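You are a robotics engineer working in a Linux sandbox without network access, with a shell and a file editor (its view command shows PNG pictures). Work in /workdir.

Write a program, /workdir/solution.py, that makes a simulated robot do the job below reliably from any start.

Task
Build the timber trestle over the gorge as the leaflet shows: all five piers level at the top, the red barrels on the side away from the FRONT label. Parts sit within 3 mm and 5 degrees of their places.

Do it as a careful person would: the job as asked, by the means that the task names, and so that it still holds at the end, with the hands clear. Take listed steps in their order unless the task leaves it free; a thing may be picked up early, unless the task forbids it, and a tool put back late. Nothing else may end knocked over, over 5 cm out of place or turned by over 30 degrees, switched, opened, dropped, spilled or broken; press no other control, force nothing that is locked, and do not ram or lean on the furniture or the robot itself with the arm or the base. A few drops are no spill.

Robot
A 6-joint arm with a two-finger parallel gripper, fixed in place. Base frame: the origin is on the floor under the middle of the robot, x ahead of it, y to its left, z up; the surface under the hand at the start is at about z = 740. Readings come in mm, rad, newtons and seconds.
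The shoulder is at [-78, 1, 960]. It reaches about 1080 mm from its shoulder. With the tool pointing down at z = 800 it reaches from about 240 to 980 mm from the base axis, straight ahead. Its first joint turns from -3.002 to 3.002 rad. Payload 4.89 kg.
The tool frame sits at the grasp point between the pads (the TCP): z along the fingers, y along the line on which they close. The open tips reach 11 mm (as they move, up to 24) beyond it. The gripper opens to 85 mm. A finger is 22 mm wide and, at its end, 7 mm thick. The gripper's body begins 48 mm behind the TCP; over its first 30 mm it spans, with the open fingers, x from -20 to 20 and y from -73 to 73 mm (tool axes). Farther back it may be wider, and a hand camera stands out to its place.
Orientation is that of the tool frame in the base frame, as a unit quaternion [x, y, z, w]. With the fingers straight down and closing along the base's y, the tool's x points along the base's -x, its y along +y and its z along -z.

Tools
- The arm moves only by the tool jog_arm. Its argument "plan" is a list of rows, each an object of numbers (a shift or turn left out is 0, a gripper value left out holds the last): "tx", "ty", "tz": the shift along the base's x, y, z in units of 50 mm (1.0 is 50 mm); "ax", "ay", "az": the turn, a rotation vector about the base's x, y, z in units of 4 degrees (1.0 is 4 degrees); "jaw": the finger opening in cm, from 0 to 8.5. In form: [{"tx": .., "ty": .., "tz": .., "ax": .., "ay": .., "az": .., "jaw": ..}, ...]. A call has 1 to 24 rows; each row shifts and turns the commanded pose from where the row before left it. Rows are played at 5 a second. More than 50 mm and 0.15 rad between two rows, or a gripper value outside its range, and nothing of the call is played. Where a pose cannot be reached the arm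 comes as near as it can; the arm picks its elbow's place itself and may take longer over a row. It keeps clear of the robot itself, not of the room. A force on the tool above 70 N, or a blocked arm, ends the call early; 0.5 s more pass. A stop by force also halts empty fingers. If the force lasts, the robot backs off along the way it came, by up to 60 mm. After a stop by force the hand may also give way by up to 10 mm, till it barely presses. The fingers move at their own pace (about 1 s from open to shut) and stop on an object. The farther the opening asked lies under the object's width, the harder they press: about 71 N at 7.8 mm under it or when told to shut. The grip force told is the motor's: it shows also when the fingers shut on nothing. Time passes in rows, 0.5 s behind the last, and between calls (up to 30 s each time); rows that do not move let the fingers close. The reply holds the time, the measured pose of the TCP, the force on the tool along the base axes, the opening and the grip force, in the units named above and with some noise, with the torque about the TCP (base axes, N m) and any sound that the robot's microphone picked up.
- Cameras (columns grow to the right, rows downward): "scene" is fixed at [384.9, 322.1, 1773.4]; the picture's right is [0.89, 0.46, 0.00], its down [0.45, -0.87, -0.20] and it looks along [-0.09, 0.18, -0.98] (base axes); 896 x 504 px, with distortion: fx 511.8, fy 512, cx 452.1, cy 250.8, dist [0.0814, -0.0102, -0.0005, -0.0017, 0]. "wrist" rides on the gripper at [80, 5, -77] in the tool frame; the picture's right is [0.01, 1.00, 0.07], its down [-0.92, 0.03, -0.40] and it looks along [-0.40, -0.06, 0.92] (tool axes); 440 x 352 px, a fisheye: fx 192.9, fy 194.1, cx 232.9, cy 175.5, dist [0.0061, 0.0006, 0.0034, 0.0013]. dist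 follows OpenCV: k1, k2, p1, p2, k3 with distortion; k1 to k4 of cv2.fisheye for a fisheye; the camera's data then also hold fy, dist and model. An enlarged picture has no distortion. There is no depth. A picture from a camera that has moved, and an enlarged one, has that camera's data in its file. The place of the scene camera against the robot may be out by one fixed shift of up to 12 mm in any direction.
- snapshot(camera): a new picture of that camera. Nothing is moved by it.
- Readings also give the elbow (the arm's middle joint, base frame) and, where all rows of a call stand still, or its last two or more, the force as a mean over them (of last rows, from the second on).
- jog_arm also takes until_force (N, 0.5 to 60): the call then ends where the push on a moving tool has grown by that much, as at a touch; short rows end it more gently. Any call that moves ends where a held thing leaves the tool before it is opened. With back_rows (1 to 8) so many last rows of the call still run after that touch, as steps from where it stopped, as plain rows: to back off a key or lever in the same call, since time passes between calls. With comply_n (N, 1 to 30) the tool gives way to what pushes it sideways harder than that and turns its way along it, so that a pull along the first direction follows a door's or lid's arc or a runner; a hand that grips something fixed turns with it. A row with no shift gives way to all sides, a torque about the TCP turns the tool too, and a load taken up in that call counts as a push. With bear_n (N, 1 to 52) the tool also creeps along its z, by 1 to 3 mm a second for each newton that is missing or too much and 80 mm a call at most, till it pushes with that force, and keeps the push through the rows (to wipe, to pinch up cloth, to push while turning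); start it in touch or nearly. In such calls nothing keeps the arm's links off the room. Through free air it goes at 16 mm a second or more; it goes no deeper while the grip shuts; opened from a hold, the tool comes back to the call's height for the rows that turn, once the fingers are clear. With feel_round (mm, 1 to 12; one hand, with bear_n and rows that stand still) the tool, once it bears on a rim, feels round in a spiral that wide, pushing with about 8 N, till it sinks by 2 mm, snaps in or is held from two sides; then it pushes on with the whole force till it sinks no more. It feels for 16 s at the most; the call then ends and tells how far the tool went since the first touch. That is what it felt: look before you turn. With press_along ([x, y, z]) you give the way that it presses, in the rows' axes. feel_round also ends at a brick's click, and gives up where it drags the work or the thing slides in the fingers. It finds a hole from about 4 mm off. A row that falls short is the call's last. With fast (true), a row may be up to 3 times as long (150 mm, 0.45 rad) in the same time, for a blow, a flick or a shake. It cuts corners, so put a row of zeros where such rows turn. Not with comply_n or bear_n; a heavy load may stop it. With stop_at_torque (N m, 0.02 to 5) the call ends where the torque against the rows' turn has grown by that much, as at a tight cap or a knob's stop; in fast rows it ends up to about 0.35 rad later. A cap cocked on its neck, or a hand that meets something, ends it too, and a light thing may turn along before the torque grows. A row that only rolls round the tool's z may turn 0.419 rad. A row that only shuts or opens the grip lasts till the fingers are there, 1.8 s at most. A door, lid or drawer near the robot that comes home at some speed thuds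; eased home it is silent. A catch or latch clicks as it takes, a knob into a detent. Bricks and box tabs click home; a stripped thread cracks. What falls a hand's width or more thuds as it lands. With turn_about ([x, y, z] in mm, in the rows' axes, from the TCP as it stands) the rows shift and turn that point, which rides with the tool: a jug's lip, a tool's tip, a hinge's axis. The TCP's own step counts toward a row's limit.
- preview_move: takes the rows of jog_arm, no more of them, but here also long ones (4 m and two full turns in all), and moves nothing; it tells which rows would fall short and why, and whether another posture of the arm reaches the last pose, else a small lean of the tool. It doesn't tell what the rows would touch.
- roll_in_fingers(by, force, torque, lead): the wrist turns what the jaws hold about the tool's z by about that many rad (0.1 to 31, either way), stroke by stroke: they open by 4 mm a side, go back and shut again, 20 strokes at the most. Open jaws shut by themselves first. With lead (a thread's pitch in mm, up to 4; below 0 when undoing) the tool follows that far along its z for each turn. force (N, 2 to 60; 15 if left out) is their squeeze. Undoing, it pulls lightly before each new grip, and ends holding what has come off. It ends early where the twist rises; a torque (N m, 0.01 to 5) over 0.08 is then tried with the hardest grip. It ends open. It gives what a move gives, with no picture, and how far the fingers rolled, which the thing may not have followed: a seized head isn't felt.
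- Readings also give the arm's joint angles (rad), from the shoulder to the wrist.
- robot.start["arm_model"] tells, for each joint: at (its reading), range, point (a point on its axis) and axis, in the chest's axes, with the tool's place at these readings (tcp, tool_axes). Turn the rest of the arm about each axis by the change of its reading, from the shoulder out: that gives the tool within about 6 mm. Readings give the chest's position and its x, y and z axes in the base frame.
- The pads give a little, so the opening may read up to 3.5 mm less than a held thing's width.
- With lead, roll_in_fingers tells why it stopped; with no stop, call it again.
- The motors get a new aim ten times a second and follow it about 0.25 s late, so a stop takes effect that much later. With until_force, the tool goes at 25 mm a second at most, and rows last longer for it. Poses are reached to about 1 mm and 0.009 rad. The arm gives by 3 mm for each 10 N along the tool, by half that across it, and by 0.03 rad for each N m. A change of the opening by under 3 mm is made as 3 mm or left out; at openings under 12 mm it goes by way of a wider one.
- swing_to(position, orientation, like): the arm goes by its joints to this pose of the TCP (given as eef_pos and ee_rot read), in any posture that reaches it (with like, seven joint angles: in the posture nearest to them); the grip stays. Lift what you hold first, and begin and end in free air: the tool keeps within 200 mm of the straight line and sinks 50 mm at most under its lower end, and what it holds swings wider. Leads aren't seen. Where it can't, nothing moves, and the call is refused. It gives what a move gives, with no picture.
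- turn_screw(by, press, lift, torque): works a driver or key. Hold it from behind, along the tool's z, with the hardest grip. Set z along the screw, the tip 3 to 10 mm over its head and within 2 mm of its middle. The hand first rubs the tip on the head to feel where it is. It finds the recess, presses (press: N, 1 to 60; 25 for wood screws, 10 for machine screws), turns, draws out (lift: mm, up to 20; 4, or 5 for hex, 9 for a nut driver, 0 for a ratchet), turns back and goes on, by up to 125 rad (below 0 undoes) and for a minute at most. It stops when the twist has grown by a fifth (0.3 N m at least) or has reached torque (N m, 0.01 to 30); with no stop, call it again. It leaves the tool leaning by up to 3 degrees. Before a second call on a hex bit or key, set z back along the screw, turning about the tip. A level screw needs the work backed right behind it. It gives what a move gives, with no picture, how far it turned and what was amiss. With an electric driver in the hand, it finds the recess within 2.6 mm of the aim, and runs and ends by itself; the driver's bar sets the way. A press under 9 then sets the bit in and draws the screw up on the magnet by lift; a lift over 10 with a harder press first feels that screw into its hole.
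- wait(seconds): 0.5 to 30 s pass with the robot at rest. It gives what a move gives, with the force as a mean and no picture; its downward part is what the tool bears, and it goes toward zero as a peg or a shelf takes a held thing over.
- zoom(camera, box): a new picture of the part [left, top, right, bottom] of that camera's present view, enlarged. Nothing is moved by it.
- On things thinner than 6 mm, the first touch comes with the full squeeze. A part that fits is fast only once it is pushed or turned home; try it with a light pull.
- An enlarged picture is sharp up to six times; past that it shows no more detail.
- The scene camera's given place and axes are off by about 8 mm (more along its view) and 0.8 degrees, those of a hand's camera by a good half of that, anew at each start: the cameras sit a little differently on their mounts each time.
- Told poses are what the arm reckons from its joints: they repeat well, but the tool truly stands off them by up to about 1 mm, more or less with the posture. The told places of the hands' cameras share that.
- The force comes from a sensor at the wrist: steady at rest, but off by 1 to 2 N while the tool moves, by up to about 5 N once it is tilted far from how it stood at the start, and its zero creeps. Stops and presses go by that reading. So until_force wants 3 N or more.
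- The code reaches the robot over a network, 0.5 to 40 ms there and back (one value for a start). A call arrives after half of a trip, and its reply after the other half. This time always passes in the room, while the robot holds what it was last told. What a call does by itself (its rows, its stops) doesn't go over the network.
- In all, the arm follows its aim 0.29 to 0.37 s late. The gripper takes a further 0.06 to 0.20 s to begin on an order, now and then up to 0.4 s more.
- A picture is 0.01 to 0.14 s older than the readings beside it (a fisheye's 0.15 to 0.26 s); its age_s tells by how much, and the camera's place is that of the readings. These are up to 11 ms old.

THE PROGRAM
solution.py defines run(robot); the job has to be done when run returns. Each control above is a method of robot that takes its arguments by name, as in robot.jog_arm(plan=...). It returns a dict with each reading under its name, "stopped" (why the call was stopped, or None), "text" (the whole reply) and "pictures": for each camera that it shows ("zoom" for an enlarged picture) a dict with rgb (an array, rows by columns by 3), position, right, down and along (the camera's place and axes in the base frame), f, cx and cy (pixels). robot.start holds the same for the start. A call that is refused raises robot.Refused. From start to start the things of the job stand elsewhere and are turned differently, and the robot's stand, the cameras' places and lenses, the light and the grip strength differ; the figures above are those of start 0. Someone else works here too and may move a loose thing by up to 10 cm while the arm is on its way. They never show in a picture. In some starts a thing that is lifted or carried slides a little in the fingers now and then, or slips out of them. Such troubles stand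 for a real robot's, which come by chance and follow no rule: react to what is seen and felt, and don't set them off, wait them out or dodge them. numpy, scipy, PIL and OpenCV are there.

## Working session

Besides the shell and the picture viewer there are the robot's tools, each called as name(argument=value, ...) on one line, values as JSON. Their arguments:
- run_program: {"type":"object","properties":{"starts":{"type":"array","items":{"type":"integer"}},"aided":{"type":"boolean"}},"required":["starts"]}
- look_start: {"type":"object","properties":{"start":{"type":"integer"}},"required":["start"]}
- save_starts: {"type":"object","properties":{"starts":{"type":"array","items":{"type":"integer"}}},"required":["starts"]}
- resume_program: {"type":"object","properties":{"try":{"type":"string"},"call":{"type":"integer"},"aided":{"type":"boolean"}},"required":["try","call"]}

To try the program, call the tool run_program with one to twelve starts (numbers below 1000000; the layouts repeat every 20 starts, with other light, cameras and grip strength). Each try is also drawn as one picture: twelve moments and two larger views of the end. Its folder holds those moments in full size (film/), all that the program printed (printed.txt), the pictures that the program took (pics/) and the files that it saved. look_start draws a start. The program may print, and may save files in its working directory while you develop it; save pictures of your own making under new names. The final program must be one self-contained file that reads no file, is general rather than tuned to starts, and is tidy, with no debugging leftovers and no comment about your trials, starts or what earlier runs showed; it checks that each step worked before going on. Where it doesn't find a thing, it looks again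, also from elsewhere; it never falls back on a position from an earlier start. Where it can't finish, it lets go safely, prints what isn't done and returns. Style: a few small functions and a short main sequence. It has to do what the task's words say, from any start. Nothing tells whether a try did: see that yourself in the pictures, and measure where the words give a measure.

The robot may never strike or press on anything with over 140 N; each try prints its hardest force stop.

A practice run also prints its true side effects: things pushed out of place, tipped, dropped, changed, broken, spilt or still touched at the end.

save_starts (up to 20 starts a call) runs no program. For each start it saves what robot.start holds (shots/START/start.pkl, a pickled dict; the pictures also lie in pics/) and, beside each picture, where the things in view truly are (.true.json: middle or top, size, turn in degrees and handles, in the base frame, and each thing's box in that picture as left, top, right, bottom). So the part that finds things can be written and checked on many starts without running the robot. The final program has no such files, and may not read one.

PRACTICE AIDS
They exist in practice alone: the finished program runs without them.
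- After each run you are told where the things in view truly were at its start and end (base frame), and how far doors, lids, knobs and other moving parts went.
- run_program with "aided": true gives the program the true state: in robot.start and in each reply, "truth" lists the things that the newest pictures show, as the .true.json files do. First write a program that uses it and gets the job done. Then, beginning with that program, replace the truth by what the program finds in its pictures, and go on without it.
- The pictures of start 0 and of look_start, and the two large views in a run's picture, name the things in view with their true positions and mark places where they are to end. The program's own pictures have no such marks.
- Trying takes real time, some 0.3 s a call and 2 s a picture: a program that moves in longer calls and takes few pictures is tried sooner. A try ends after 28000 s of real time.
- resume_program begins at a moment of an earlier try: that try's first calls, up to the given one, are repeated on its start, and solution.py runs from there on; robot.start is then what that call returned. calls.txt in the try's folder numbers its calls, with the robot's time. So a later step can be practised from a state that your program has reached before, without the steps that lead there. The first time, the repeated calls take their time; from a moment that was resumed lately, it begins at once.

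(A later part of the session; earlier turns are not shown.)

View /workdir/runs/065_start184/film.png

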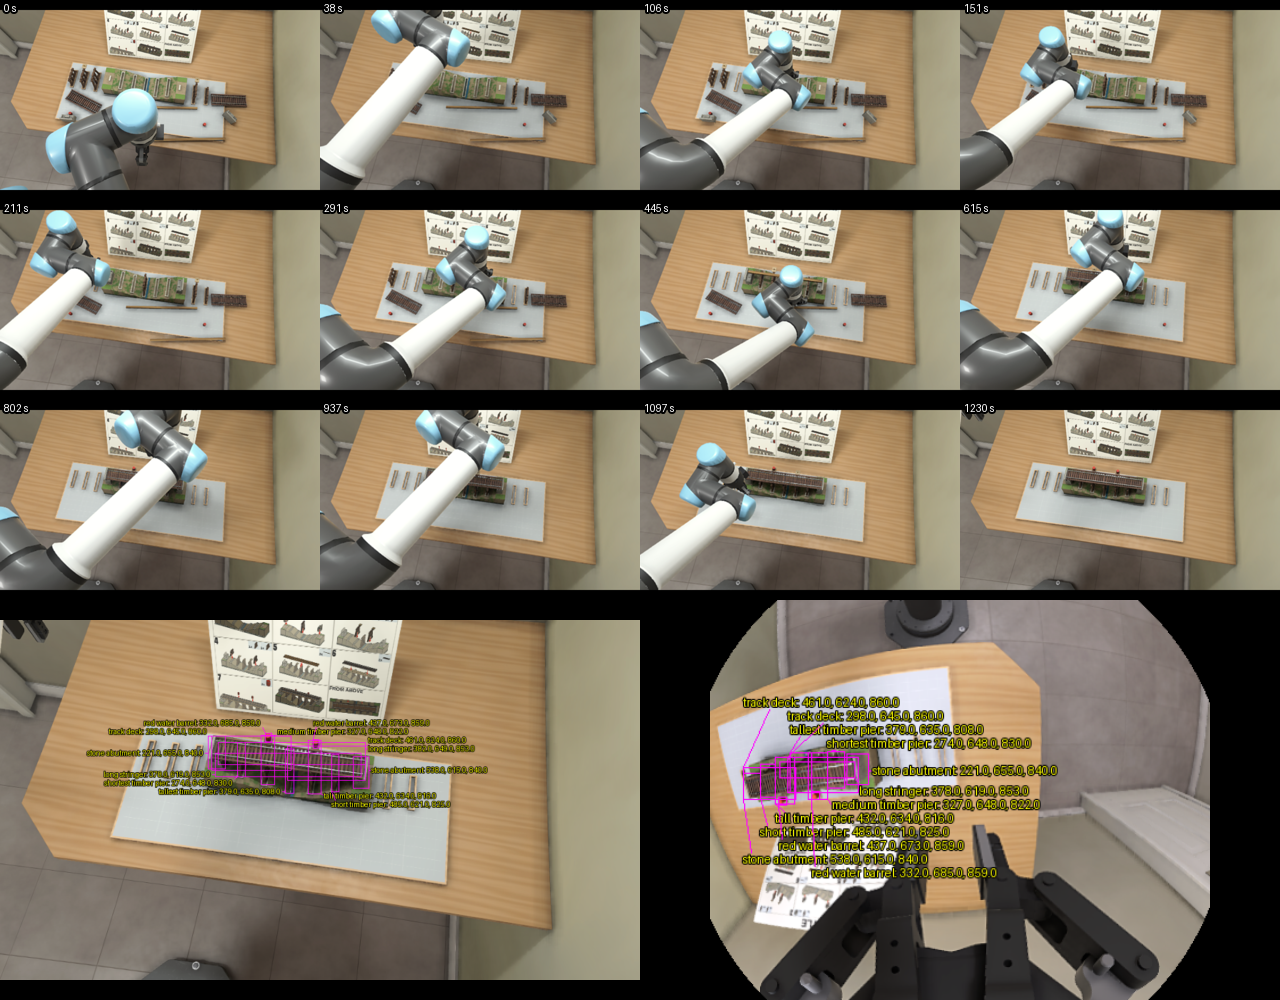

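run_program(starts=[190,191,192,193,194,195,196,197,198,199])

```text
start 190: the program ran to its end; ended at 744 s after 574 calls; force stops 0; side effects: none; picture: runs/066_start190/film.png
truly, at the start (base frame, mm): shortest timber pier middle [458.0, 789.0, 773.0], turned -174.0 degrees; medium timber pier middle [-136.0, 732.0, 787.0], turned 6.0 degrees; tallest timber pier middle [-77.0, 732.0, 796.0], turned -174.0 degrees; tall timber pier middle [399.0, 789.0, 793.0], turned 6.0 degrees; short timber pier middle [-194.0, 719.0, 779.0], turned -174.0 degrees; stone abutment middle [-45.0, 601.0, 775.0], turned -76.0 degrees; long stringer middle [163.0, 655.0, 757.0], turned 6.0 degrees; track deck middle [-187.0, 567.0, 758.0], turned 96.0 degrees; red water barrel middle [-130.0, 563.0, 760.0], turned -152.0 degrees; stone abutment middle [564.0, 638.0, 775.0], turned -88.0 degrees; long stringer middle [203.0, 601.0, 757.0], turned -6.0 degrees; track deck middle [477.0, 688.0, 758.0], turned -156.0 degrees; red water barrel middle [475.0, 606.0, 760.0], turned -51.0 degrees
truly, at the end (base frame, mm): shortest timber pier middle [53.0, 746.0, 830.0], turned -174.0 degrees; medium timber pier middle [106.0, 759.0, 821.0], turned 6.0 degrees; tallest timber pier middle [161.0, 758.0, 806.0], turned -174.0 degrees; tall timber pier middle [215.0, 770.0, 815.0], turned 6.0 degrees; short timber pier middle [270.0, 769.0, 824.0], turned -174.0 degrees; stone abutment middle [-2.0, 740.0, 839.0], turned -174.0 degrees; long stringer middle [164.0, 742.0, 853.0], turned -174.0 degrees; track deck middle [246.0, 767.0, 860.0], turned 6.0 degrees; red water barrel middle [101.0, 798.0, 859.0], turned -152.0 degrees; stone abutment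 middle [325.0, 775.0, 839.0], turned 6.0 degrees; long stringer middle [160.0, 774.0, 853.0], turned -174.0 degrees; track deck middle [76.0, 749.0, 860.0], turned -174.0 degrees; red water barrel middle [211.0, 809.0, 859.0], turned -49.0 degrees
Next: the tallest pier
Next: the abutment
Next: the abutment
Next: the medium pier
Next: the tall pier
Next: the shortest pier
Next: the short pier
Next: the stringer
Next: the stringer
Next: the deck
Next: the deck
Next: the barrel
Next: the barrel
The trestle is built.

start 191: the program ran to its end; ended at 743 s after 576 calls; force stops 0; side effects: none; picture: runs/066_start191/film.png
truly, at the start (base frame, mm): shortest timber pier middle [510.0, 660.0, 778.0], turned 179.0 degrees; medium timber pier middle [-84.0, 675.0, 793.0], turned -1.0 degrees; tallest timber pier middle [-25.0, 667.0, 802.0], turned 179.0 degrees; tall timber pier middle [452.0, 667.0, 799.0], turned -1.0 degrees; short timber pier middle [-142.0, 669.0, 784.0], turned 179.0 degrees; stone abutment middle [-26.0, 549.0, 780.0], turned 92.0 degrees; long stringer middle [211.0, 545.0, 763.0], turned 179.0 degrees; track deck middle [-156.0, 562.0, 763.0], turned -170.0 degrees; red water barrel middle [-109.0, 514.0, 766.0], turned 3.0 degrees; stone abutment middle [564.0, 680.0, 780.0], turned -8.0 degrees; long stringer middle [212.0, 512.0, 763.0], turned 179.0 degrees; track deck middle [503.0, 541.0, 763.0], turned -174.0 degrees; red water barrel middle [536.0, 486.0, 766.0], turned -118.0 degrees
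truly, at the end (base frame, mm): shortest timber pier middle [104.0, 666.0, 835.0], turned 179.0 degrees; medium timber pier middle [159.0, 672.0, 826.0], turned -1.0 degrees; tallest timber pier middle [213.0, 664.0, 811.0], turned 179.0 degrees; tall timber pier middle [268.0, 669.0, 820.0], turned -1.0 degrees; short timber pier middle [322.0, 663.0, 829.0], turned 179.0 degrees; stone abutment middle [377.0, 662.0, 845.0], turned -1.0 degrees; long stringer middle [214.0, 680.0, 858.0], turned 179.0 degrees; track deck middle [298.0, 664.0, 865.0], turned 179.0 degrees; red water barrel middle [159.0, 711.0, 864.0], turned 5.0 degrees; stone abutment middle [49.0, 667.0, 845.0], turned 179.0 degrees; long stringer middle [214.0, 649.0, 858.0], turned 179.0 degrees; track deck middle [128.0, 666.0, 865.0], turned 179.0 degrees; red water barrel middle [269.0, 709.0, 864.0], turned -119.0 degrees
Next: the tallest pier
Next: the abutment
Next: the abutment
Next: the medium pier
Next: the tall pier
Next: the shortest pier
Next: the short pier
Next: the stringer
Next: the stringer
Next: the deck
Next: the deck
Next: the barrel
Next: the barrel
The trestle is built.

start 192: the program ran to its end; ended at 794 s after 602 calls; force stops 0; side effects: none; picture: runs/066_start192/film.png
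truly, at the start (base frame, mm): shortest timber pier middle [644.0, 534.0, 763.0], turned 176.0 degrees; medium timber pier middle [78.0, 583.0, 777.0], turned -4.0 degrees; tallest timber pier middle [133.0, 572.0, 786.0], turned 176.0 degrees; tall timber pier middle [588.0, 544.0, 783.0], turned -4.0 degrees; short timber pier middle [22.0, 580.0, 769.0], turned 176.0 degrees; stone abutment middle [339.0, 368.0, 765.0], turned -46.0 degrees; long stringer middle [364.0, 456.0, 748.0], turned -179.0 degrees; track deck middle [83.0, 475.0, 749.0], turned 171.0 degrees; red water barrel middle [16.0, 430.0, 751.0], turned 48.0 degrees; stone abutment middle [702.0, 503.0, 765.0], turned -132.0 degrees; long stringer middle [217.0, 646.0, 748.0], turned 175.0 degrees; track deck middle [465.0, 381.0, 749.0], turned 11.0 degrees; red water barrel middle [614.0, 462.0, 751.0], turned 84.0 degrees; trestle kit board middle [357.0, 499.0, 742.0], turned -4.0 degrees; plaster gorge middle [361.0, 555.0, 776.0], turned -4.0 degrees
truly, at the end (base frame, mm): shortest timber pier middle [257.0, 563.0, 817.0], turned 176.0 degrees; medium timber pier middle [309.0, 566.0, 809.0], turned -4.0 degrees; tallest timber pier middle [361.0, 555.0, 795.0], turned 176.0 degrees; tall timber pier middle [413.0, 557.0, 803.0], turned -4.0 degrees; short timber pier middle [465.0, 547.0, 812.0], turned 176.0 degrees; stone abutment middle [517.0, 543.0, 827.0], turned -4.0 degrees; long stringer middle [362.0, 570.0, 839.0], turned -4.0 degrees; track deck middle [442.0, 549.0, 847.0], turned -4.0 degrees; red water barrel middle [312.0, 603.0, 845.0], turned 48.0 degrees; stone abutment middle [205.0, 567.0, 827.0], turned 176.0 degrees; long stringer middle [360.0, 540.0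, 839.0], turned -4.0 degrees; track deck middle [280.0, 562.0, 847.0], turned -4.0 degrees; red water barrel middle [416.0, 595.0, 845.0], turned 84.0 degrees
Next: the tallest pier
Next: the abutment
Next: the abutment
Next: the medium pier
Next: the tall pier
Next: the shortest pier
Trouble: it is not where it was
Next: the shortest pier
Next: the short pier
Next: the stringer
Next: the stringer
Next: the deck
Next: the deck
Next: the barrel
Next: the barrel
The trestle is built.

start 193: the program ran to its end; ended at 845 s after 673 calls; force stops 0; side effects: none; picture: runs/066_start193/film.png
truly, at the start (base frame, mm): shortest timber pier middle [470.0, 758.0, 775.0], turned -168.0 degrees; medium timber pier middle [-93.0, 644.0, 789.0], turned 12.0 degrees; tallest timber pier middle [-36.0, 649.0, 798.0], turned -168.0 degrees; tall timber pier middle [413.0, 751.0, 794.0], turned 12.0 degrees; short timber pier middle [-146.0, 626.0, 781.0], turned -168.0 degrees; stone abutment middle [-180.0, 705.0, 777.0], turned -87.0 degrees; long stringer middle [190.0, 599.0, 760.0], turned -160.0 degrees; track deck middle [-77.0, 549.0, 760.0], turned -169.0 degrees; red water barrel middle [-100.0, 468.0, 763.0], turned -78.0 degrees; stone abutment middle [223.0, 515.0, 777.0], turned -12.0 degrees; long stringer middle [202.0, 549.0, 760.0], turned -164.0 degrees; track deck middle [592.0, 646.0, 760.0], turned 170.0 degrees; red water barrel middle [517.0, 600.0, 763.0], turned -169.0 degrees; trestle kit board middle [201.0, 642.0, 754.0], turned 12.0 degrees; plaster gorge middle [189.0, 698.0, 788.0], turned 12.0 degrees
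truly, at the end (base frame, mm): shortest timber pier middle [86.0, 676.0, 829.0], turned -168.0 degrees; medium timber pier middle [136.0, 694.0, 821.0], turned 12.0 degrees; tallest timber pier middle [189.0, 698.0, 807.0], turned -168.0 degrees; tall timber pier middle [239.0, 714.0, 815.0], turned 12.0 degrees; short timber pier middle [292.0, 720.0, 824.0], turned -168.0 degrees; stone abutment middle [344.0, 731.0, 839.0], turned 12.0 degrees; long stringer middle [187.0, 713.0, 852.0], turned -168.0 degrees; track deck middle [269.0, 715.0, 859.0], turned -168.0 degrees; red water barrel middle [129.0, 730.0, 858.0], turned -77.0 degrees; stone abutment middle [35.0, 665.0, 839.0], turned -168.0 degrees; long stringer middle [193.0, 683.0, 852.0], turned -168.0 degrees; track deck middle [109.0, 681.0, 859.0], turned 12.0 degrees; red water barrel middle [231.0, 752.0, 858.0], turned 27.0 degrees
Next: the tallest pier
Next: the abutment
Next: the abutment
Next: the medium pier
Next: the tall pier
Next: the shortest pier
Next: the short pier
Next: the stringer
Next: the stringer
Next: the deck
Next: the deck
Next: the barrel
Next: the barrel
Trouble: stopped in row 5: the held thing left the tool; the commanded pose is now the measured one
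Next: the barrel
Next: the barrel
The trestle is built.

start 194: the program ran to its end; ended at 1015 s after 814 calls; force stops 0; side effects: none; picture: runs/066_start194/film.png
truly, at the start (base frame, mm): shortest timber pier middle [485.0, 700.0, 763.0], turned -176.0 degrees; medium timber pier middle [-109.0, 664.0, 778.0], turned 4.0 degrees; tallest timber pier middle [-50.0, 661.0, 787.0], turned -176.0 degrees; tall timber pier middle [426.0, 702.0, 783.0], turned 4.0 degrees; short timber pier middle [-167.0, 653.0, 769.0], turned -176.0 degrees; stone abutment middle [41.0, 477.0, 765.0], turned 108.0 degrees; long stringer middle [191.0, 576.0, 747.0], turned -172.0 degrees; track deck middle [-92.0, 550.0, 748.0], turned 170.0 degrees; red water barrel middle [-125.0, 504.0, 751.0], turned -102.0 degrees; stone abutment middle [116.0, 466.0, 765.0], turned 44.0 degrees; long stringer middle [202.0, 543.0, 747.0], turned -172.0 degrees; track deck middle [496.0, 601.0, 748.0], turned -154.0 degrees; red water barrel middle [514.0, 545.0, 751.0], turned 23.0 degrees; trestle kit board middle [192.0, 620.0, 741.0], turned 4.0 degrees; plaster gorge middle [188.0, 679.0, 777.0], turned 4.0 degrees
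truly, at the end (base frame, mm): shortest timber pier middle [79.0, 671.0, 820.0], turned -176.0 degrees; medium timber pier middle [133.0, 681.0, 811.0], turned 4.0 degrees; tallest timber pier middle [188.0, 679.0, 796.0], turned -176.0 degrees; tall timber pier middle [242.0, 689.0, 805.0], turned 4.0 degrees; short timber pier middle [297.0, 687.0, 814.0], turned -176.0 degrees; stone abutment middle [352.0, 691.0, 829.0], turned 4.0 degrees; long stringer middle [190.0, 663.0, 843.0], turned -176.0 degrees; track deck middle [103.0, 673.0, 850.0], turned 4.0 degrees; red water barrel middle [130.0, 720.0, 849.0], turned -101.0 degrees; stone abutment middle [25.0, 667.0, 829.0], turned -176.0 degrees; long stringer middle [188.0, 695.0, 843.0], turned 4.0 degrees; track deck middle [273.0, 685.0, 850.0], turned -176.0 degrees; red water barrel middle [239.0, 729.0, 849.0], turned 23.0 degrees
Next: the tallest pier
Next: the abutment
Next: the abutment
Trouble: stopped in row 7: the held thing left the tool; the commanded pose is now the measured one
Next: the abutment
Trouble: it is not where it was
Next: the abutment
Trouble: it is not where it was
Next: the abutment
Next: the medium pier
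Next: the tall pier
Next: the shortest pier
Next: the short pier
Next: the stringer
Next: the stringer
Next: the deck
Next: the deck
Next: the barrel
Next: the barrel
The trestle is built.

start 195: the program ran to its end; ended at 745 s after 555 calls; force stops 0; side effects: none; picture: runs/066_start195/film.png
truly, at the start (base frame, mm): shortest timber pier middle [731.0, 497.0, 769.0], turned 168.0 degrees; medium timber pier middle [181.0, 620.0, 782.0], turned -12.0 degrees; tallest timber pier middle [234.0, 603.0, 791.0], turned 168.0 degrees; tall timber pier middle [678.0, 514.0, 788.0], turned -12.0 degrees; short timber pier middle [125.0, 626.0, 774.0], turned 168.0 degrees; stone abutment middle [216.0, 498.0, 771.0], turned 135.0 degrees; long stringer middle [447.0, 441.0, 754.0], turned 154.0 degrees; track deck middle [31.0, 533.0, 751.0], turned 168.0 degrees; red water barrel middle [116.0, 442.0, 757.0], turned -43.0 degrees; stone abutment middle [777.0, 500.0, 771.0], turned -154.0 degrees; long stringer middle [496.0, 325.0, 745.0], turned -14.0 degrees; track deck middle [764.0, 365.0, 754.0], turned -73.0 degrees; red water barrel middle [711.0, 324.0, 757.0], turned -119.0 degrees; trestle kit board middle [444.0, 501.0, 748.0], turned -12.0 degrees; plaster gorge middle [455.0, 555.0, 782.0], turned -12.0 degrees
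truly, at the end (base frame, mm): shortest timber pier middle [354.0, 577.0, 822.0], turned 168.0 degrees; medium timber pier middle [406.0, 573.0, 814.0], turned -12.0 degrees; tallest timber pier middle [455.0, 556.0, 800.0], turned 168.0 degrees; tall timber pier middle [507.0, 551.0, 808.0], turned -12.0 degrees; short timber pier middle [557.0, 534.0, 817.0], turned 168.0 degrees; stone abutment middle [607.0, 524.0, 832.0], turned -12.0 degrees; long stringer middle [458.0, 571.0, 844.0], turned -12.0 degrees; track deck middle [534.0, 540.0, 851.0], turned -12.0 degrees; red water barrel middle [414.0, 609.0, 850.0], turned -44.0 degrees; stone abutment middle [303.0, 588.0, 832.0], turned 168.0 degrees; long stringer middle [452.0, 542.0, 844.0], turned 168.0 degrees; track deck middle [376.0, 573.0, 851.0], turned 168.0 degrees; red water barrel middle [515.0, 588.0, 850.0], turned -120.0 degrees
Next: the tallest pier
Next: the abutment
Next: the abutment
Next: the medium pier
Next: the tall pier
Next: the shortest pier
Next: the short pier
Next: the stringer
Next: the stringer
Next: the deck
Next: the deck
Next: the barrel
Next: the barrel
The trestle is built.

start 196: the program ran to its end; ended at 759 s after 622 calls; force stops 0; side effects: none; picture: runs/066_start196/film.png
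truly, at the start (base frame, mm): shortest timber pier middle [746.0, 452.0, 776.0], turned 167.0 degrees; medium timber pier middle [185.0, 591.0, 790.0], turned -13.0 degrees; tallest timber pier middle [239.0, 572.0, 799.0], turned 167.0 degrees; tall timber pier middle [692.0, 471.0, 796.0], turned -13.0 degrees; short timber pier middle [128.0, 598.0, 782.0], turned 167.0 degrees; stone abutment middle [305.0, 377.0, 778.0], turned -177.0 degrees; long stringer middle [441.0, 415.0, 761.0], turned 169.0 degrees; track deck middle [171.0, 492.0, 762.0], turned 167.0 degrees; red water barrel middle [141.0, 436.0, 764.0], turned 158.0 degrees; stone abutment middle [819.0, 473.0, 778.0], turned -61.0 degrees; long stringer middle [611.0, 277.0, 761.0], turned 166.0 degrees; track deck middle [697.0, 342.0, 762.0], turned 164.0 degrees; red water barrel middle [714.0, 287.0, 764.0], turned 37.0 degrees
truly, at the end (base frame, mm): shortest timber pier middle [361.0, 543.0, 831.0], turned 167.0 degrees; medium timber pier middle [415.0, 537.0, 823.0], turned -13.0 degrees; tallest timber pier middle [464.0, 519.0, 809.0], turned 167.0 degrees; tall timber pier middle [518.0, 512.0, 817.0], turned -13.0 degrees; short timber pier middle [568.0, 494.0, 826.0], turned 167.0 degrees; stone abutment middle [309.0, 555.0, 841.0], turned 167.0 degrees; long stringer middle [461.0, 504.0, 854.0], turned 167.0 degrees; track deck middle [545.0, 500.0, 861.0], turned 167.0 degrees; red water barrel middle [423.0, 574.0, 860.0], turned 158.0 degrees; stone abutment middle [620.0, 482.0, 841.0], turned -13.0 degrees; long stringer middle [468.0, 534.0, 854.0], turned 167.0 degrees; track deck middle [384.0, 538.0, 861.0], turned 167.0 degrees; red water barrel middle [527.0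, 550.0, 860.0], turned 39.0 degrees
Next: the tallest pier
Next: the abutment
Trouble: it is not where it was
Next: the abutment
Next: the abutment
Next: the medium pier
Next: the tall pier
Next: the shortest pier
Next: the short pier
Next: the stringer
Next: the stringer
Next: the deck
Next: the deck
Next: the barrel
Next: the barrel
The trestle is built.

start 197: the program ran to its end; ended at 951 s after 776 calls; force stops 0; side effects: none; picture: runs/066_start197/film.png
truly, at the start (base frame, mm): shortest timber pier middle [727.0, 634.0, 769.0], turned 170.0 degrees; medium timber pier middle [134.0, 744.0, 784.0], turned -10.0 degrees; tallest timber pier middle [191.0, 727.0, 793.0], turned 170.0 degrees; tall timber pier middle [669.0, 650.0, 790.0], turned -10.0 degrees; short timber pier middle [74.0, 748.0, 775.0], turned 170.0 degrees; stone abutment middle [40.0, 576.0, 771.0], turned -82.0 degrees; long stringer middle [416.0, 595.0, 753.0], turned 165.0 degrees; track deck middle [127.0, 634.0, 754.0], turned 166.0 degrees; red water barrel middle [90.0, 584.0, 757.0], turned 86.0 degrees; stone abutment middle [644.0, 387.0, 751.0], turned -101.0 degrees; long stringer middle [376.0, 487.0, 753.0], turned 162.0 degrees; track deck middle [693.0, 527.0, 754.0], turned 171.0 degrees; red water barrel middle [707.0, 463.0, 757.0], turned 50.0 degrees
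truly, at the end (base frame, mm): shortest timber pier middle [321.0, 705.0, 827.0], turned 170.0 degrees; medium timber pier middle [376.0, 703.0, 817.0], turned -10.0 degrees; tallest timber pier middle [430.0, 686.0, 803.0], turned 170.0 degrees; tall timber pier middle [485.0, 683.0, 812.0], turned -10.0 degrees; short timber pier middle [539.0, 667.0, 821.0], turned 170.0 degrees; stone abutment middle [266.0, 715.0, 836.0], turned 170.0 degrees; long stringer middle [427.0, 671.0, 850.0], turned 170.0 degrees; track deck middle [515.0, 671.0, 858.0], turned -10.0 degrees; red water barrel middle [383.0, 742.0, 857.0], turned 99.0 degrees; stone abutment middle [594.0, 658.0, 837.0], turned -10.0 degrees; long stringer middle [433.0, 702.0, 850.0], turned 170.0 degrees; track deck middle [345.0, 701.0, 858.0], turned 170.0 degrees; red water barrel middle [493.0, 723.0, 857.0], turned 47.0 degrees
Next: the tallest pier
Next: the abutment
Next: the abutment
Next: the abutment
Next: the medium pier
Next: the tall pier
Next: the shortest pier
Next: the short pier
Next: the stringer
Next: the stringer
Trouble: the fingers did not shut on it
Next: the stringer
Trouble: stopped in row 5: the held thing left the tool; the commanded pose is now the measured one
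Next: the stringer
Next: the deck
Next: the deck
Next: the barrel
Next: the barrel
The trestle is built.

start 198: the program ran to its end; ended at 976 s after 772 calls; force stops 0; side effects: none; picture: runs/066_start198/film.png
truly, at the start (base frame, mm): shortest timber pier middle [731.0, 202.0, 776.0], turned 144.0 degrees; medium timber pier middle [259.0, 556.0, 790.0], turned -36.0 degrees; tallest timber pier middle [302.0, 517.0, 799.0], turned 144.0 degrees; tall timber pier middle [687.0, 241.0, 796.0], turned -36.0 degrees; short timber pier middle [208.0, 585.0, 781.0], turned 144.0 degrees; stone abutment middle [208.0, 401.0, 778.0], turned -170.0 degrees; long stringer middle [411.0, 539.0, 760.0], turned 143.0 degrees; track deck middle [88.0, 499.0, 759.0], turned -152.0 degrees; red water barrel middle [150.0, 448.0, 763.0], turned -50.0 degrees; stone abutment middle [449.0, 119.0, 769.0], turned -132.0 degrees; long stringer middle [419.0, 258.0, 760.0], turned 144.0 degrees; track deck middle [667.0, 132.0, 761.0], turned -14.0 degrees; red water barrel middle [603.0, 89.0, 763.0], turned -79.0 degrees
truly, at the end (base frame, mm): shortest timber pier middle [405.0, 441.0, 832.0], turned 144.0 degrees; medium timber pier middle [453.0, 414.0, 823.0], turned -36.0 degrees; tallest timber pier middle [493.0, 377.0, 808.0], turned 144.0 degrees; tall timber pier middle [540.0, 349.0, 817.0], turned -36.0 degrees; short timber pier middle [580.0, 313.0, 826.0], turned 144.0 degrees; stone abutment middle [624.0, 280.0, 841.0], turned -36.0 degrees; long stringer middle [484.0, 363.0, 855.0], turned -36.0 degrees; track deck middle [562.0, 327.0, 862.0], turned 144.0 degrees; red water barrel middle [477.0, 445.0, 861.0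], turned -51.0 degrees; stone abutment middle [362.0, 472.0, 841.0], turned 144.0 degrees; long stringer middle [503.0, 389.0, 855.0], turned -36.0 degrees; track deck middle [426.0, 425.0, 862.0], turned 143.0 degrees; red water barrel middle [564.0, 381.0, 861.0], turned -80.0 degrees
Next: the tallest pier
Next: the abutment
Next: the abutment
Next: the medium pier
Next: the tall pier
Next: the shortest pier
Trouble: it has slid off the pads
Next: the shortest pier
Next: the short pier
Next: the stringer
Next: the stringer
Next: the stringer
Trouble: it is not where it was
Next: the stringer
Next: the deck
Next: the deck
Next: the barrel
Next: the barrel
The trestle is built.

start 199: the program ran to its end; ended at 817 s after 623 calls; force stops 0; side effects: none; picture: runs/066_start199/film.png
truly, at the start (base frame, mm): shortest timber pier middle [317.0, 800.0, 762.0], turned -165.0 degrees; medium timber pier middle [-244.0, 661.0, 776.0], turned 15.0 degrees; tallest timber pier middle [-187.0, 669.0, 785.0], turned -165.0 degrees; tall timber pier middle [260.0, 791.0, 782.0], turned 15.0 degrees; short timber pier middle [-311.0, 639.0, 768.0], turned -167.0 degrees; stone abutment middle [-344.0, 572.0, 756.0], turned -23.0 degrees; long stringer middle [66.0, 627.0, 747.0], turned -168.0 degrees; track deck middle [-205.0, 572.0, 748.0], turned 6.0 degrees; red water barrel middle [-234.0, 498.0, 750.0], turned 57.0 degrees; stone abutment middle [195.0, 577.0, 764.0], turned -78.0 degrees; long stringer middle [57.0, 591.0, 747.0], turned -166.0 degrees; track deck middle [345.0, 708.0, 748.0], turned 28.0 degrees; red water barrel middle [348.0, 644.0, 750.0], turned 57.0 degrees; plaster gorge middle [37.0, 727.0, 776.0], turned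 15.0 degrees; trestle kit board middle [51.0, 672.0, 741.0], turned 15.0 degrees; trestle leaflet middle [-1.0, 964.0, 866.0], turned 20.0 degrees
truly, at the end (base frame, mm): shortest timber pier middle [-65.0, 701.0, 817.0], turned -165.0 degrees; medium timber pier middle [-16.0, 720.0, 809.0], turned 15.0 degrees; tallest timber pier middle [37.0, 727.0, 795.0], turned -165.0 degrees; tall timber pier middle [87.0, 747.0, 803.0], turned 15.0 degrees; short timber pier middle [140.0, 754.0, 812.0], turned -165.0 degrees; stone abutment middle [191.0, 767.0, 827.0], turned 15.0 degrees; long stringer middle [42.0, 713.0, 840.0], turned 15.0 degrees; track deck middle [117.0, 748.0, 847.0], turned -166.0 degrees; red water barrel middle [-25.0, 757.0, 846.0], turned 57.0 degrees; stone abutment middle [-117.0, 688.0, 827.0], turned -166.0 degrees; long stringer middle [34.0, 742.0, 840.0], turned -166.0 degrees; track deck middle [-42.0, 707.0, 847.0], turned 14.0 degrees; red water barrel middle [77.0, 784.0, 846.0], turned 58.0 degrees
Next: the tallest pier
Next: the abutment
Next: the abutment
Next: the medium pier
Next: the tall pier
Next: the shortest pier
Next: the short pier
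Next: the stringer
Next: the stringer
Next: the deck
Trouble: the fingers did not shut on it
Next: the deck
Next: the deck
Next: the barrel
Next: the barrel
The trestle is built.
```

```bash
cd /workdir && cmp solution.py final_065.py && echo same && wc -l solution.py && python3 -m py_compile solution.py && echo compiled; echo ---; cat chk.py; echo ---; ls; ls -d */ | head -50
```

```text
same
1769 solution.py
compiled
---
# reads "start N" + "truly, at the end" lines from stdin and measures each part against its place
import sys,re,numpy as np
for line in sys.stdin:
    if ':' not in line: continue
    name,rest=line.split(':',1)
    v=np.array([float(x) for x in re.findall(r'-?\d+\.?\d*',rest)]).reshape(-1,4)
    P=v[:,:3]; ab=P[[5,9]]; d=P[4]-P[0]; u=ab[0]-ab[1]; u=u*np.sign(u@d); s=np.linalg.norm(u)/336; u/=np.linalg.norm(u)
    R=np.array([u,[-u[1],u[0],0],[0,0,1]]); o=ab.mean(0)-[0,0,90.25*s]; L=(P-o)@R.T; yaw=np.degrees(np.arctan2(u[1],u[0]))
    N=[(-112,0,80.3),(-56,6.97,70.85),(0,0,56.3),(56,6.13,64.85),(112,0,74.3)]
    N=np.array(N+[(168*np.sign(L[5,0]),0,90.25),(0,16*np.sign(L[6,1]),104),(87.2*np.sign(L[7,0]),0,111.65),(56*np.sign(L[8,0]),47,110.6),(-168*np.sign(L[5,0]),0,90.25),(0,-16*np.sign(L[6,1]),104),(-87.2*np.sign(L[7,0]),0,111.65),(-56*np.sign(L[8,0]),47,110.6)])*s
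    e=np.linalg.norm(L-N,axis=1); a=(v[:,3]-yaw+90)%180-90; a[[8,12]]=0
    for k in (1,3): a[k]=(v[k,3]-yaw+180)%360-180
    for k in (5,9): a[k]=(v[k,3]-yaw+180*(L[k,0]<0)+180)%360-180
    print(name,'scale %.3f worst %.1f mm (#%d) %.1f deg'%(s,e.max(),e.argmax(),abs(a).max()))
---
P.pkl
P2.pkl
P3.pkl
P4.pkl
__pycache__
base.py
body.py
build.sh
chk.py
collect.py
cr2.py
crop.py
data
dev.py
e1.py
e2.py
e3.py
e4.py
e5.py
e6.py
e7.py
e8.py
ed.py
final_046.py
final_056.py
final_065.py
g1.py
g2.py
g3.py
g3lib.py
g4.py
g5.py
geo.py
lg.sh
lh.sh
mont.py
o1.txt
o2.txt
o3.txt
o4.txt
opt.sh
pics
r177.py
res.py
runs
shots
show.py
sn.py
solution.py
src
src_011
src_014
src_016
src_021
src_036
src_039
src_040
src_045
src_054
src_056
src_064
start0
t1.py
t10.py
t11.py
t12.py
t13.py
t14.py
t15.py
t16.py
t17.py
t18.py
t19.py
t2.py
t20.py
t21.py
t22.py
t23.py
t24.py
t25.py
t26.py
t27.py
t28.py
t29.py
t3.py
t30.py
t31.py
t32.py
t33.py
t34.py
t35.py
t36.py
t37.py
t38.py
t39.py
t4.py
t40.py
t41.py
t42.py
t43.py
t44.py
t45.py
t46.py
t47.py
t48.py
t49.py
t5.py
t50.py
t51.py
t52.py
t53.py
t54.py
t55.py
t56.py
t6.py
t60.py
t61.py
t62.py
t7.py
t8.py
t9.py
v
wall.py
__pycache__/
data/
pics/
runs/
shots/
src/
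src_011/
src_014/
src_016/
src_021/
src_036/
src_039/
src_040/
src_045/
src_054/
src_056/
src_064/
start0/
v/
```

```bash
cd /workdir && grep -nE "open\(|pickle|np\.load|imwrite|\.save\(|truth|import " solution.py | head -30; echo ---; find . -maxdepth 3 -type d -name "*066*" | head -20
```

```text
8:from collections import Counter
9:from contextlib import contextmanager
10:from copy import copy
11:from dataclasses import dataclass, replace
12:from functools import cached_property, lru_cache
13:from itertools import islice, product
15:import cv2
16:import numpy as np
17:from numpy.linalg import inv, norm
18:from scipy.optimize import linprog
19:from scipy.spatial import ConvexHull
20:from scipy.spatial.transform import Rotation
---
./runs/066_start192
./runs/066_start190
./runs/066_start197
./runs/066_start199
./runs/066_start198
./runs/066_start196
./runs/066_start195
./runs/066_start194
./runs/066_start191
./runs/066_start193
```

```bash
cd /workdir && ls runs/066_start190 runs/066_start190/film; for d in runs/065_start* runs/066_start*; do echo "== $d"; cat $d/printed.txt | cut -c1-160 | tail -n 14; done
```

```text
runs/066_start190:
calls.txt
film
film.png
pics
printed.txt
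solution.py

runs/066_start190/film:
00_0s.png
01_27s.png
02_83s.png
03_111s.png
04_141s.png
05_180s.png
06_241s.png
07_300s.png
08_372s.png
09_463s.png
10_604s.png
11_744s.png
== runs/065_start180
Next: the tallest pier
Next: the abutment
Next: the abutment
Next: the medium pier
Next: the tall pier
Next: the shortest pier
Next: the short pier
Next: the stringer
Next: the stringer
Next: the deck
Next: the deck
Next: the barrel
Next: the barrel
The trestle is built.
== runs/065_start181
Next: the abutment
Next: the abutment
Next: the abutment
Next: the medium pier
Next: the tall pier
Next: the shortest pier
Next: the short pier
Next: the stringer
Next: the stringer
Next: the deck
Next: the deck
Next: the barrel
Next: the barrel
The trestle is built.
== runs/065_start182
Next: the short pier
Trouble: stopped in row 12: the held thing left the tool; the commanded pose is now the measured one
Next: the short pier
Next: the stringer
Next: the stringer
Next: the deck
Trouble: the fingers did not shut on it
Next: the deck
Next: the deck
Next: the barrel
Next: the barrel
Trouble: it has slid off the pads
Next: the barrel
The trestle is built.
== runs/065_start183
Next: the abutment
Next: the abutment
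Next: the medium pier
Next: the tall pier
Next: the tall pier
Next: the shortest pier
Next: the short pier
Next: the stringer
Next: the stringer
Next: the deck
Next: the deck
Next: the barrel
Next: the barrel
The trestle is built.
== runs/065_start184
Trouble: it was not found
Next: the barrel
Trouble: it was not found
Next: the barrel
Trouble: it was not found
Next: the barrel
Trouble: it was not found
Next: the barrel
Trouble: it was not found
Next: the barrel
Trouble: stopped in row 13: the held thing left the tool; the commanded pose is now the measured one
Next: the barrel
Next: the barrel
The trestle is built.
== runs/065_start185
Next: the abutment
Trouble: it is not where it was
Next: the abutment
Next: the medium pier
Next: the tall pier
Next: the shortest pier
Next: the short pier
Next: the stringer
Next: the stringer
Next: the deck
Next: the deck
Next: the barrel
Next: the barrel
The trestle is built.
== runs/065_start186
Next: the tallest pier
Next: the abutment
Next: the abutment
Next: the medium pier
Next: the tall pier
Next: the shortest pier
Next: the short pier
Next: the stringer
Next: the stringer
Next: the deck
Next: the deck
Next: the barrel
Next: the barrel
The trestle is built.
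== runs/065_start187
Next: the medium pier
Next: the tall pier
Next: the shortest pier
Next: the short pier
Next: the stringer
Next: the stringer
Next: the deck
Next: the deck
Next: the barrel
Next: the barrel
Next: the barrel
Trouble: it has slid off the pads
Next: the barrel
The trestle is built.
== runs/065_start188
Next: the abutment
Next: the medium pier
Next: the tall pier
Next: the shortest pier
Trouble: it is not where it was
Next: the shortest pier
Next: the short pier
Next: the stringer
Next: the stringer
Next: the deck
Next: the deck
Next: the barrel
Next: the barrel
The trestle is built.
== runs/065_start189
Next: the abutment
Next: the medium pier
Next: the tall pier
Next: the shortest pier
Next: the short pier
Next: the stringer
Next: the stringer
Trouble: the fingers did not shut on it
Next: the stringer
Next: the deck
Next: the deck
Next: the barrel
Next: the barrel
The trestle is built.
== runs/066_start190
Next: the tallest pier
Next: the abutment
Next: the abutment
Next: the medium pier
Next: the tall pier
Next: the shortest pier
Next: the short pier
Next: the stringer
Next: the stringer
Next: the deck
Next: the deck
Next: the barrel
Next: the barrel
The trestle is built.
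== runs/066_start191
Next: the tallest pier
Next: the abutment
Next: the abutment
Next: the medium pier
Next: the tall pier
Next: the shortest pier
Next: the short pier
Next: the stringer
Next: the stringer
Next: the deck
Next: the deck
Next: the barrel
Next: the barrel
The trestle is built.
== runs/066_start192
Next: the abutment
Next: the medium pier
Next: the tall pier
Next: the shortest pier
Trouble: it is not where it was
Next: the shortest pier
Next: the short pier
Next: the stringer
Next: the stringer
Next: the deck
Next: the deck
Next: the barrel
Next: the barrel
The trestle is built.
== runs/066_start193
Next: the medium pier
Next: the tall pier
Next: the shortest pier
Next: the short pier
Next: the stringer
Next: the stringer
Next: the deck
Next: the deck
Next: the barrel
Next: the barrel
Trouble: stopped in row 5: the held thing left the tool; the commanded pose is now the measured one
Next: the barrel
Next: the barrel
The trestle is built.
== runs/066_start194
Next: the abutment
Trouble: it is not where it was
Next: the abutment
Next: the medium pier
Next: the tall pier
Next: the shortest pier
Next: the short pier
Next: the stringer
Next: the stringer
Next: the deck
Next: the deck
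Next: the barrel
Next: the barrel
The trestle is built.
== runs/066_start195
Next: the tallest pier
Next: the abutment
Next: the abutment
Next: the medium pier
Next: the tall pier
Next: the shortest pier
Next: the short pier
Next: the stringer
Next: the stringer
Next: the deck
Next: the deck
Next: the barrel
Next: the barrel
The trestle is built.
== runs/066_start196
Trouble: it is not where it was
Next: the abutment
Next: the abutment
Next: the medium pier
Next: the tall pier
Next: the shortest pier
Next: the short pier
Next: the stringer
Next: the stringer
Next: the deck
Next: the deck
Next: the barrel
Next: the barrel
The trestle is built.
== runs/066_start197
Next: the tall pier
Next: the shortest pier
Next: the short pier
Next: the stringer
Next: the stringer
Trouble: the fingers did not shut on it
Next: the stringer
Trouble: stopped in row 5: the held thing left the tool; the commanded pose is now the measured one
Next: the stringer
Next: the deck
Next: the deck
Next: the barrel
Next: the barrel
The trestle is built.
== runs/066_start198
Next: the shortest pier
Trouble: it has slid off the pads
Next: the shortest pier
Next: the short pier
Next: the stringer
Next: the stringer
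Next: the stringer
Trouble: it is not where it was
Next: the stringer
Next: the deck
Next: the deck
Next: the barrel
Next: the barrel
The trestle is built.
== runs/066_start199
Next: the abutment
Next: the medium pier
Next: the tall pier
Next: the shortest pier
Next: the short pier
Next: the stringer
Next: the stringer
Next: the deck
Trouble: the fingers did not shut on it
Next: the deck
Next: the deck
Next: the barrel
Next: the barrel
The trestle is built.
```

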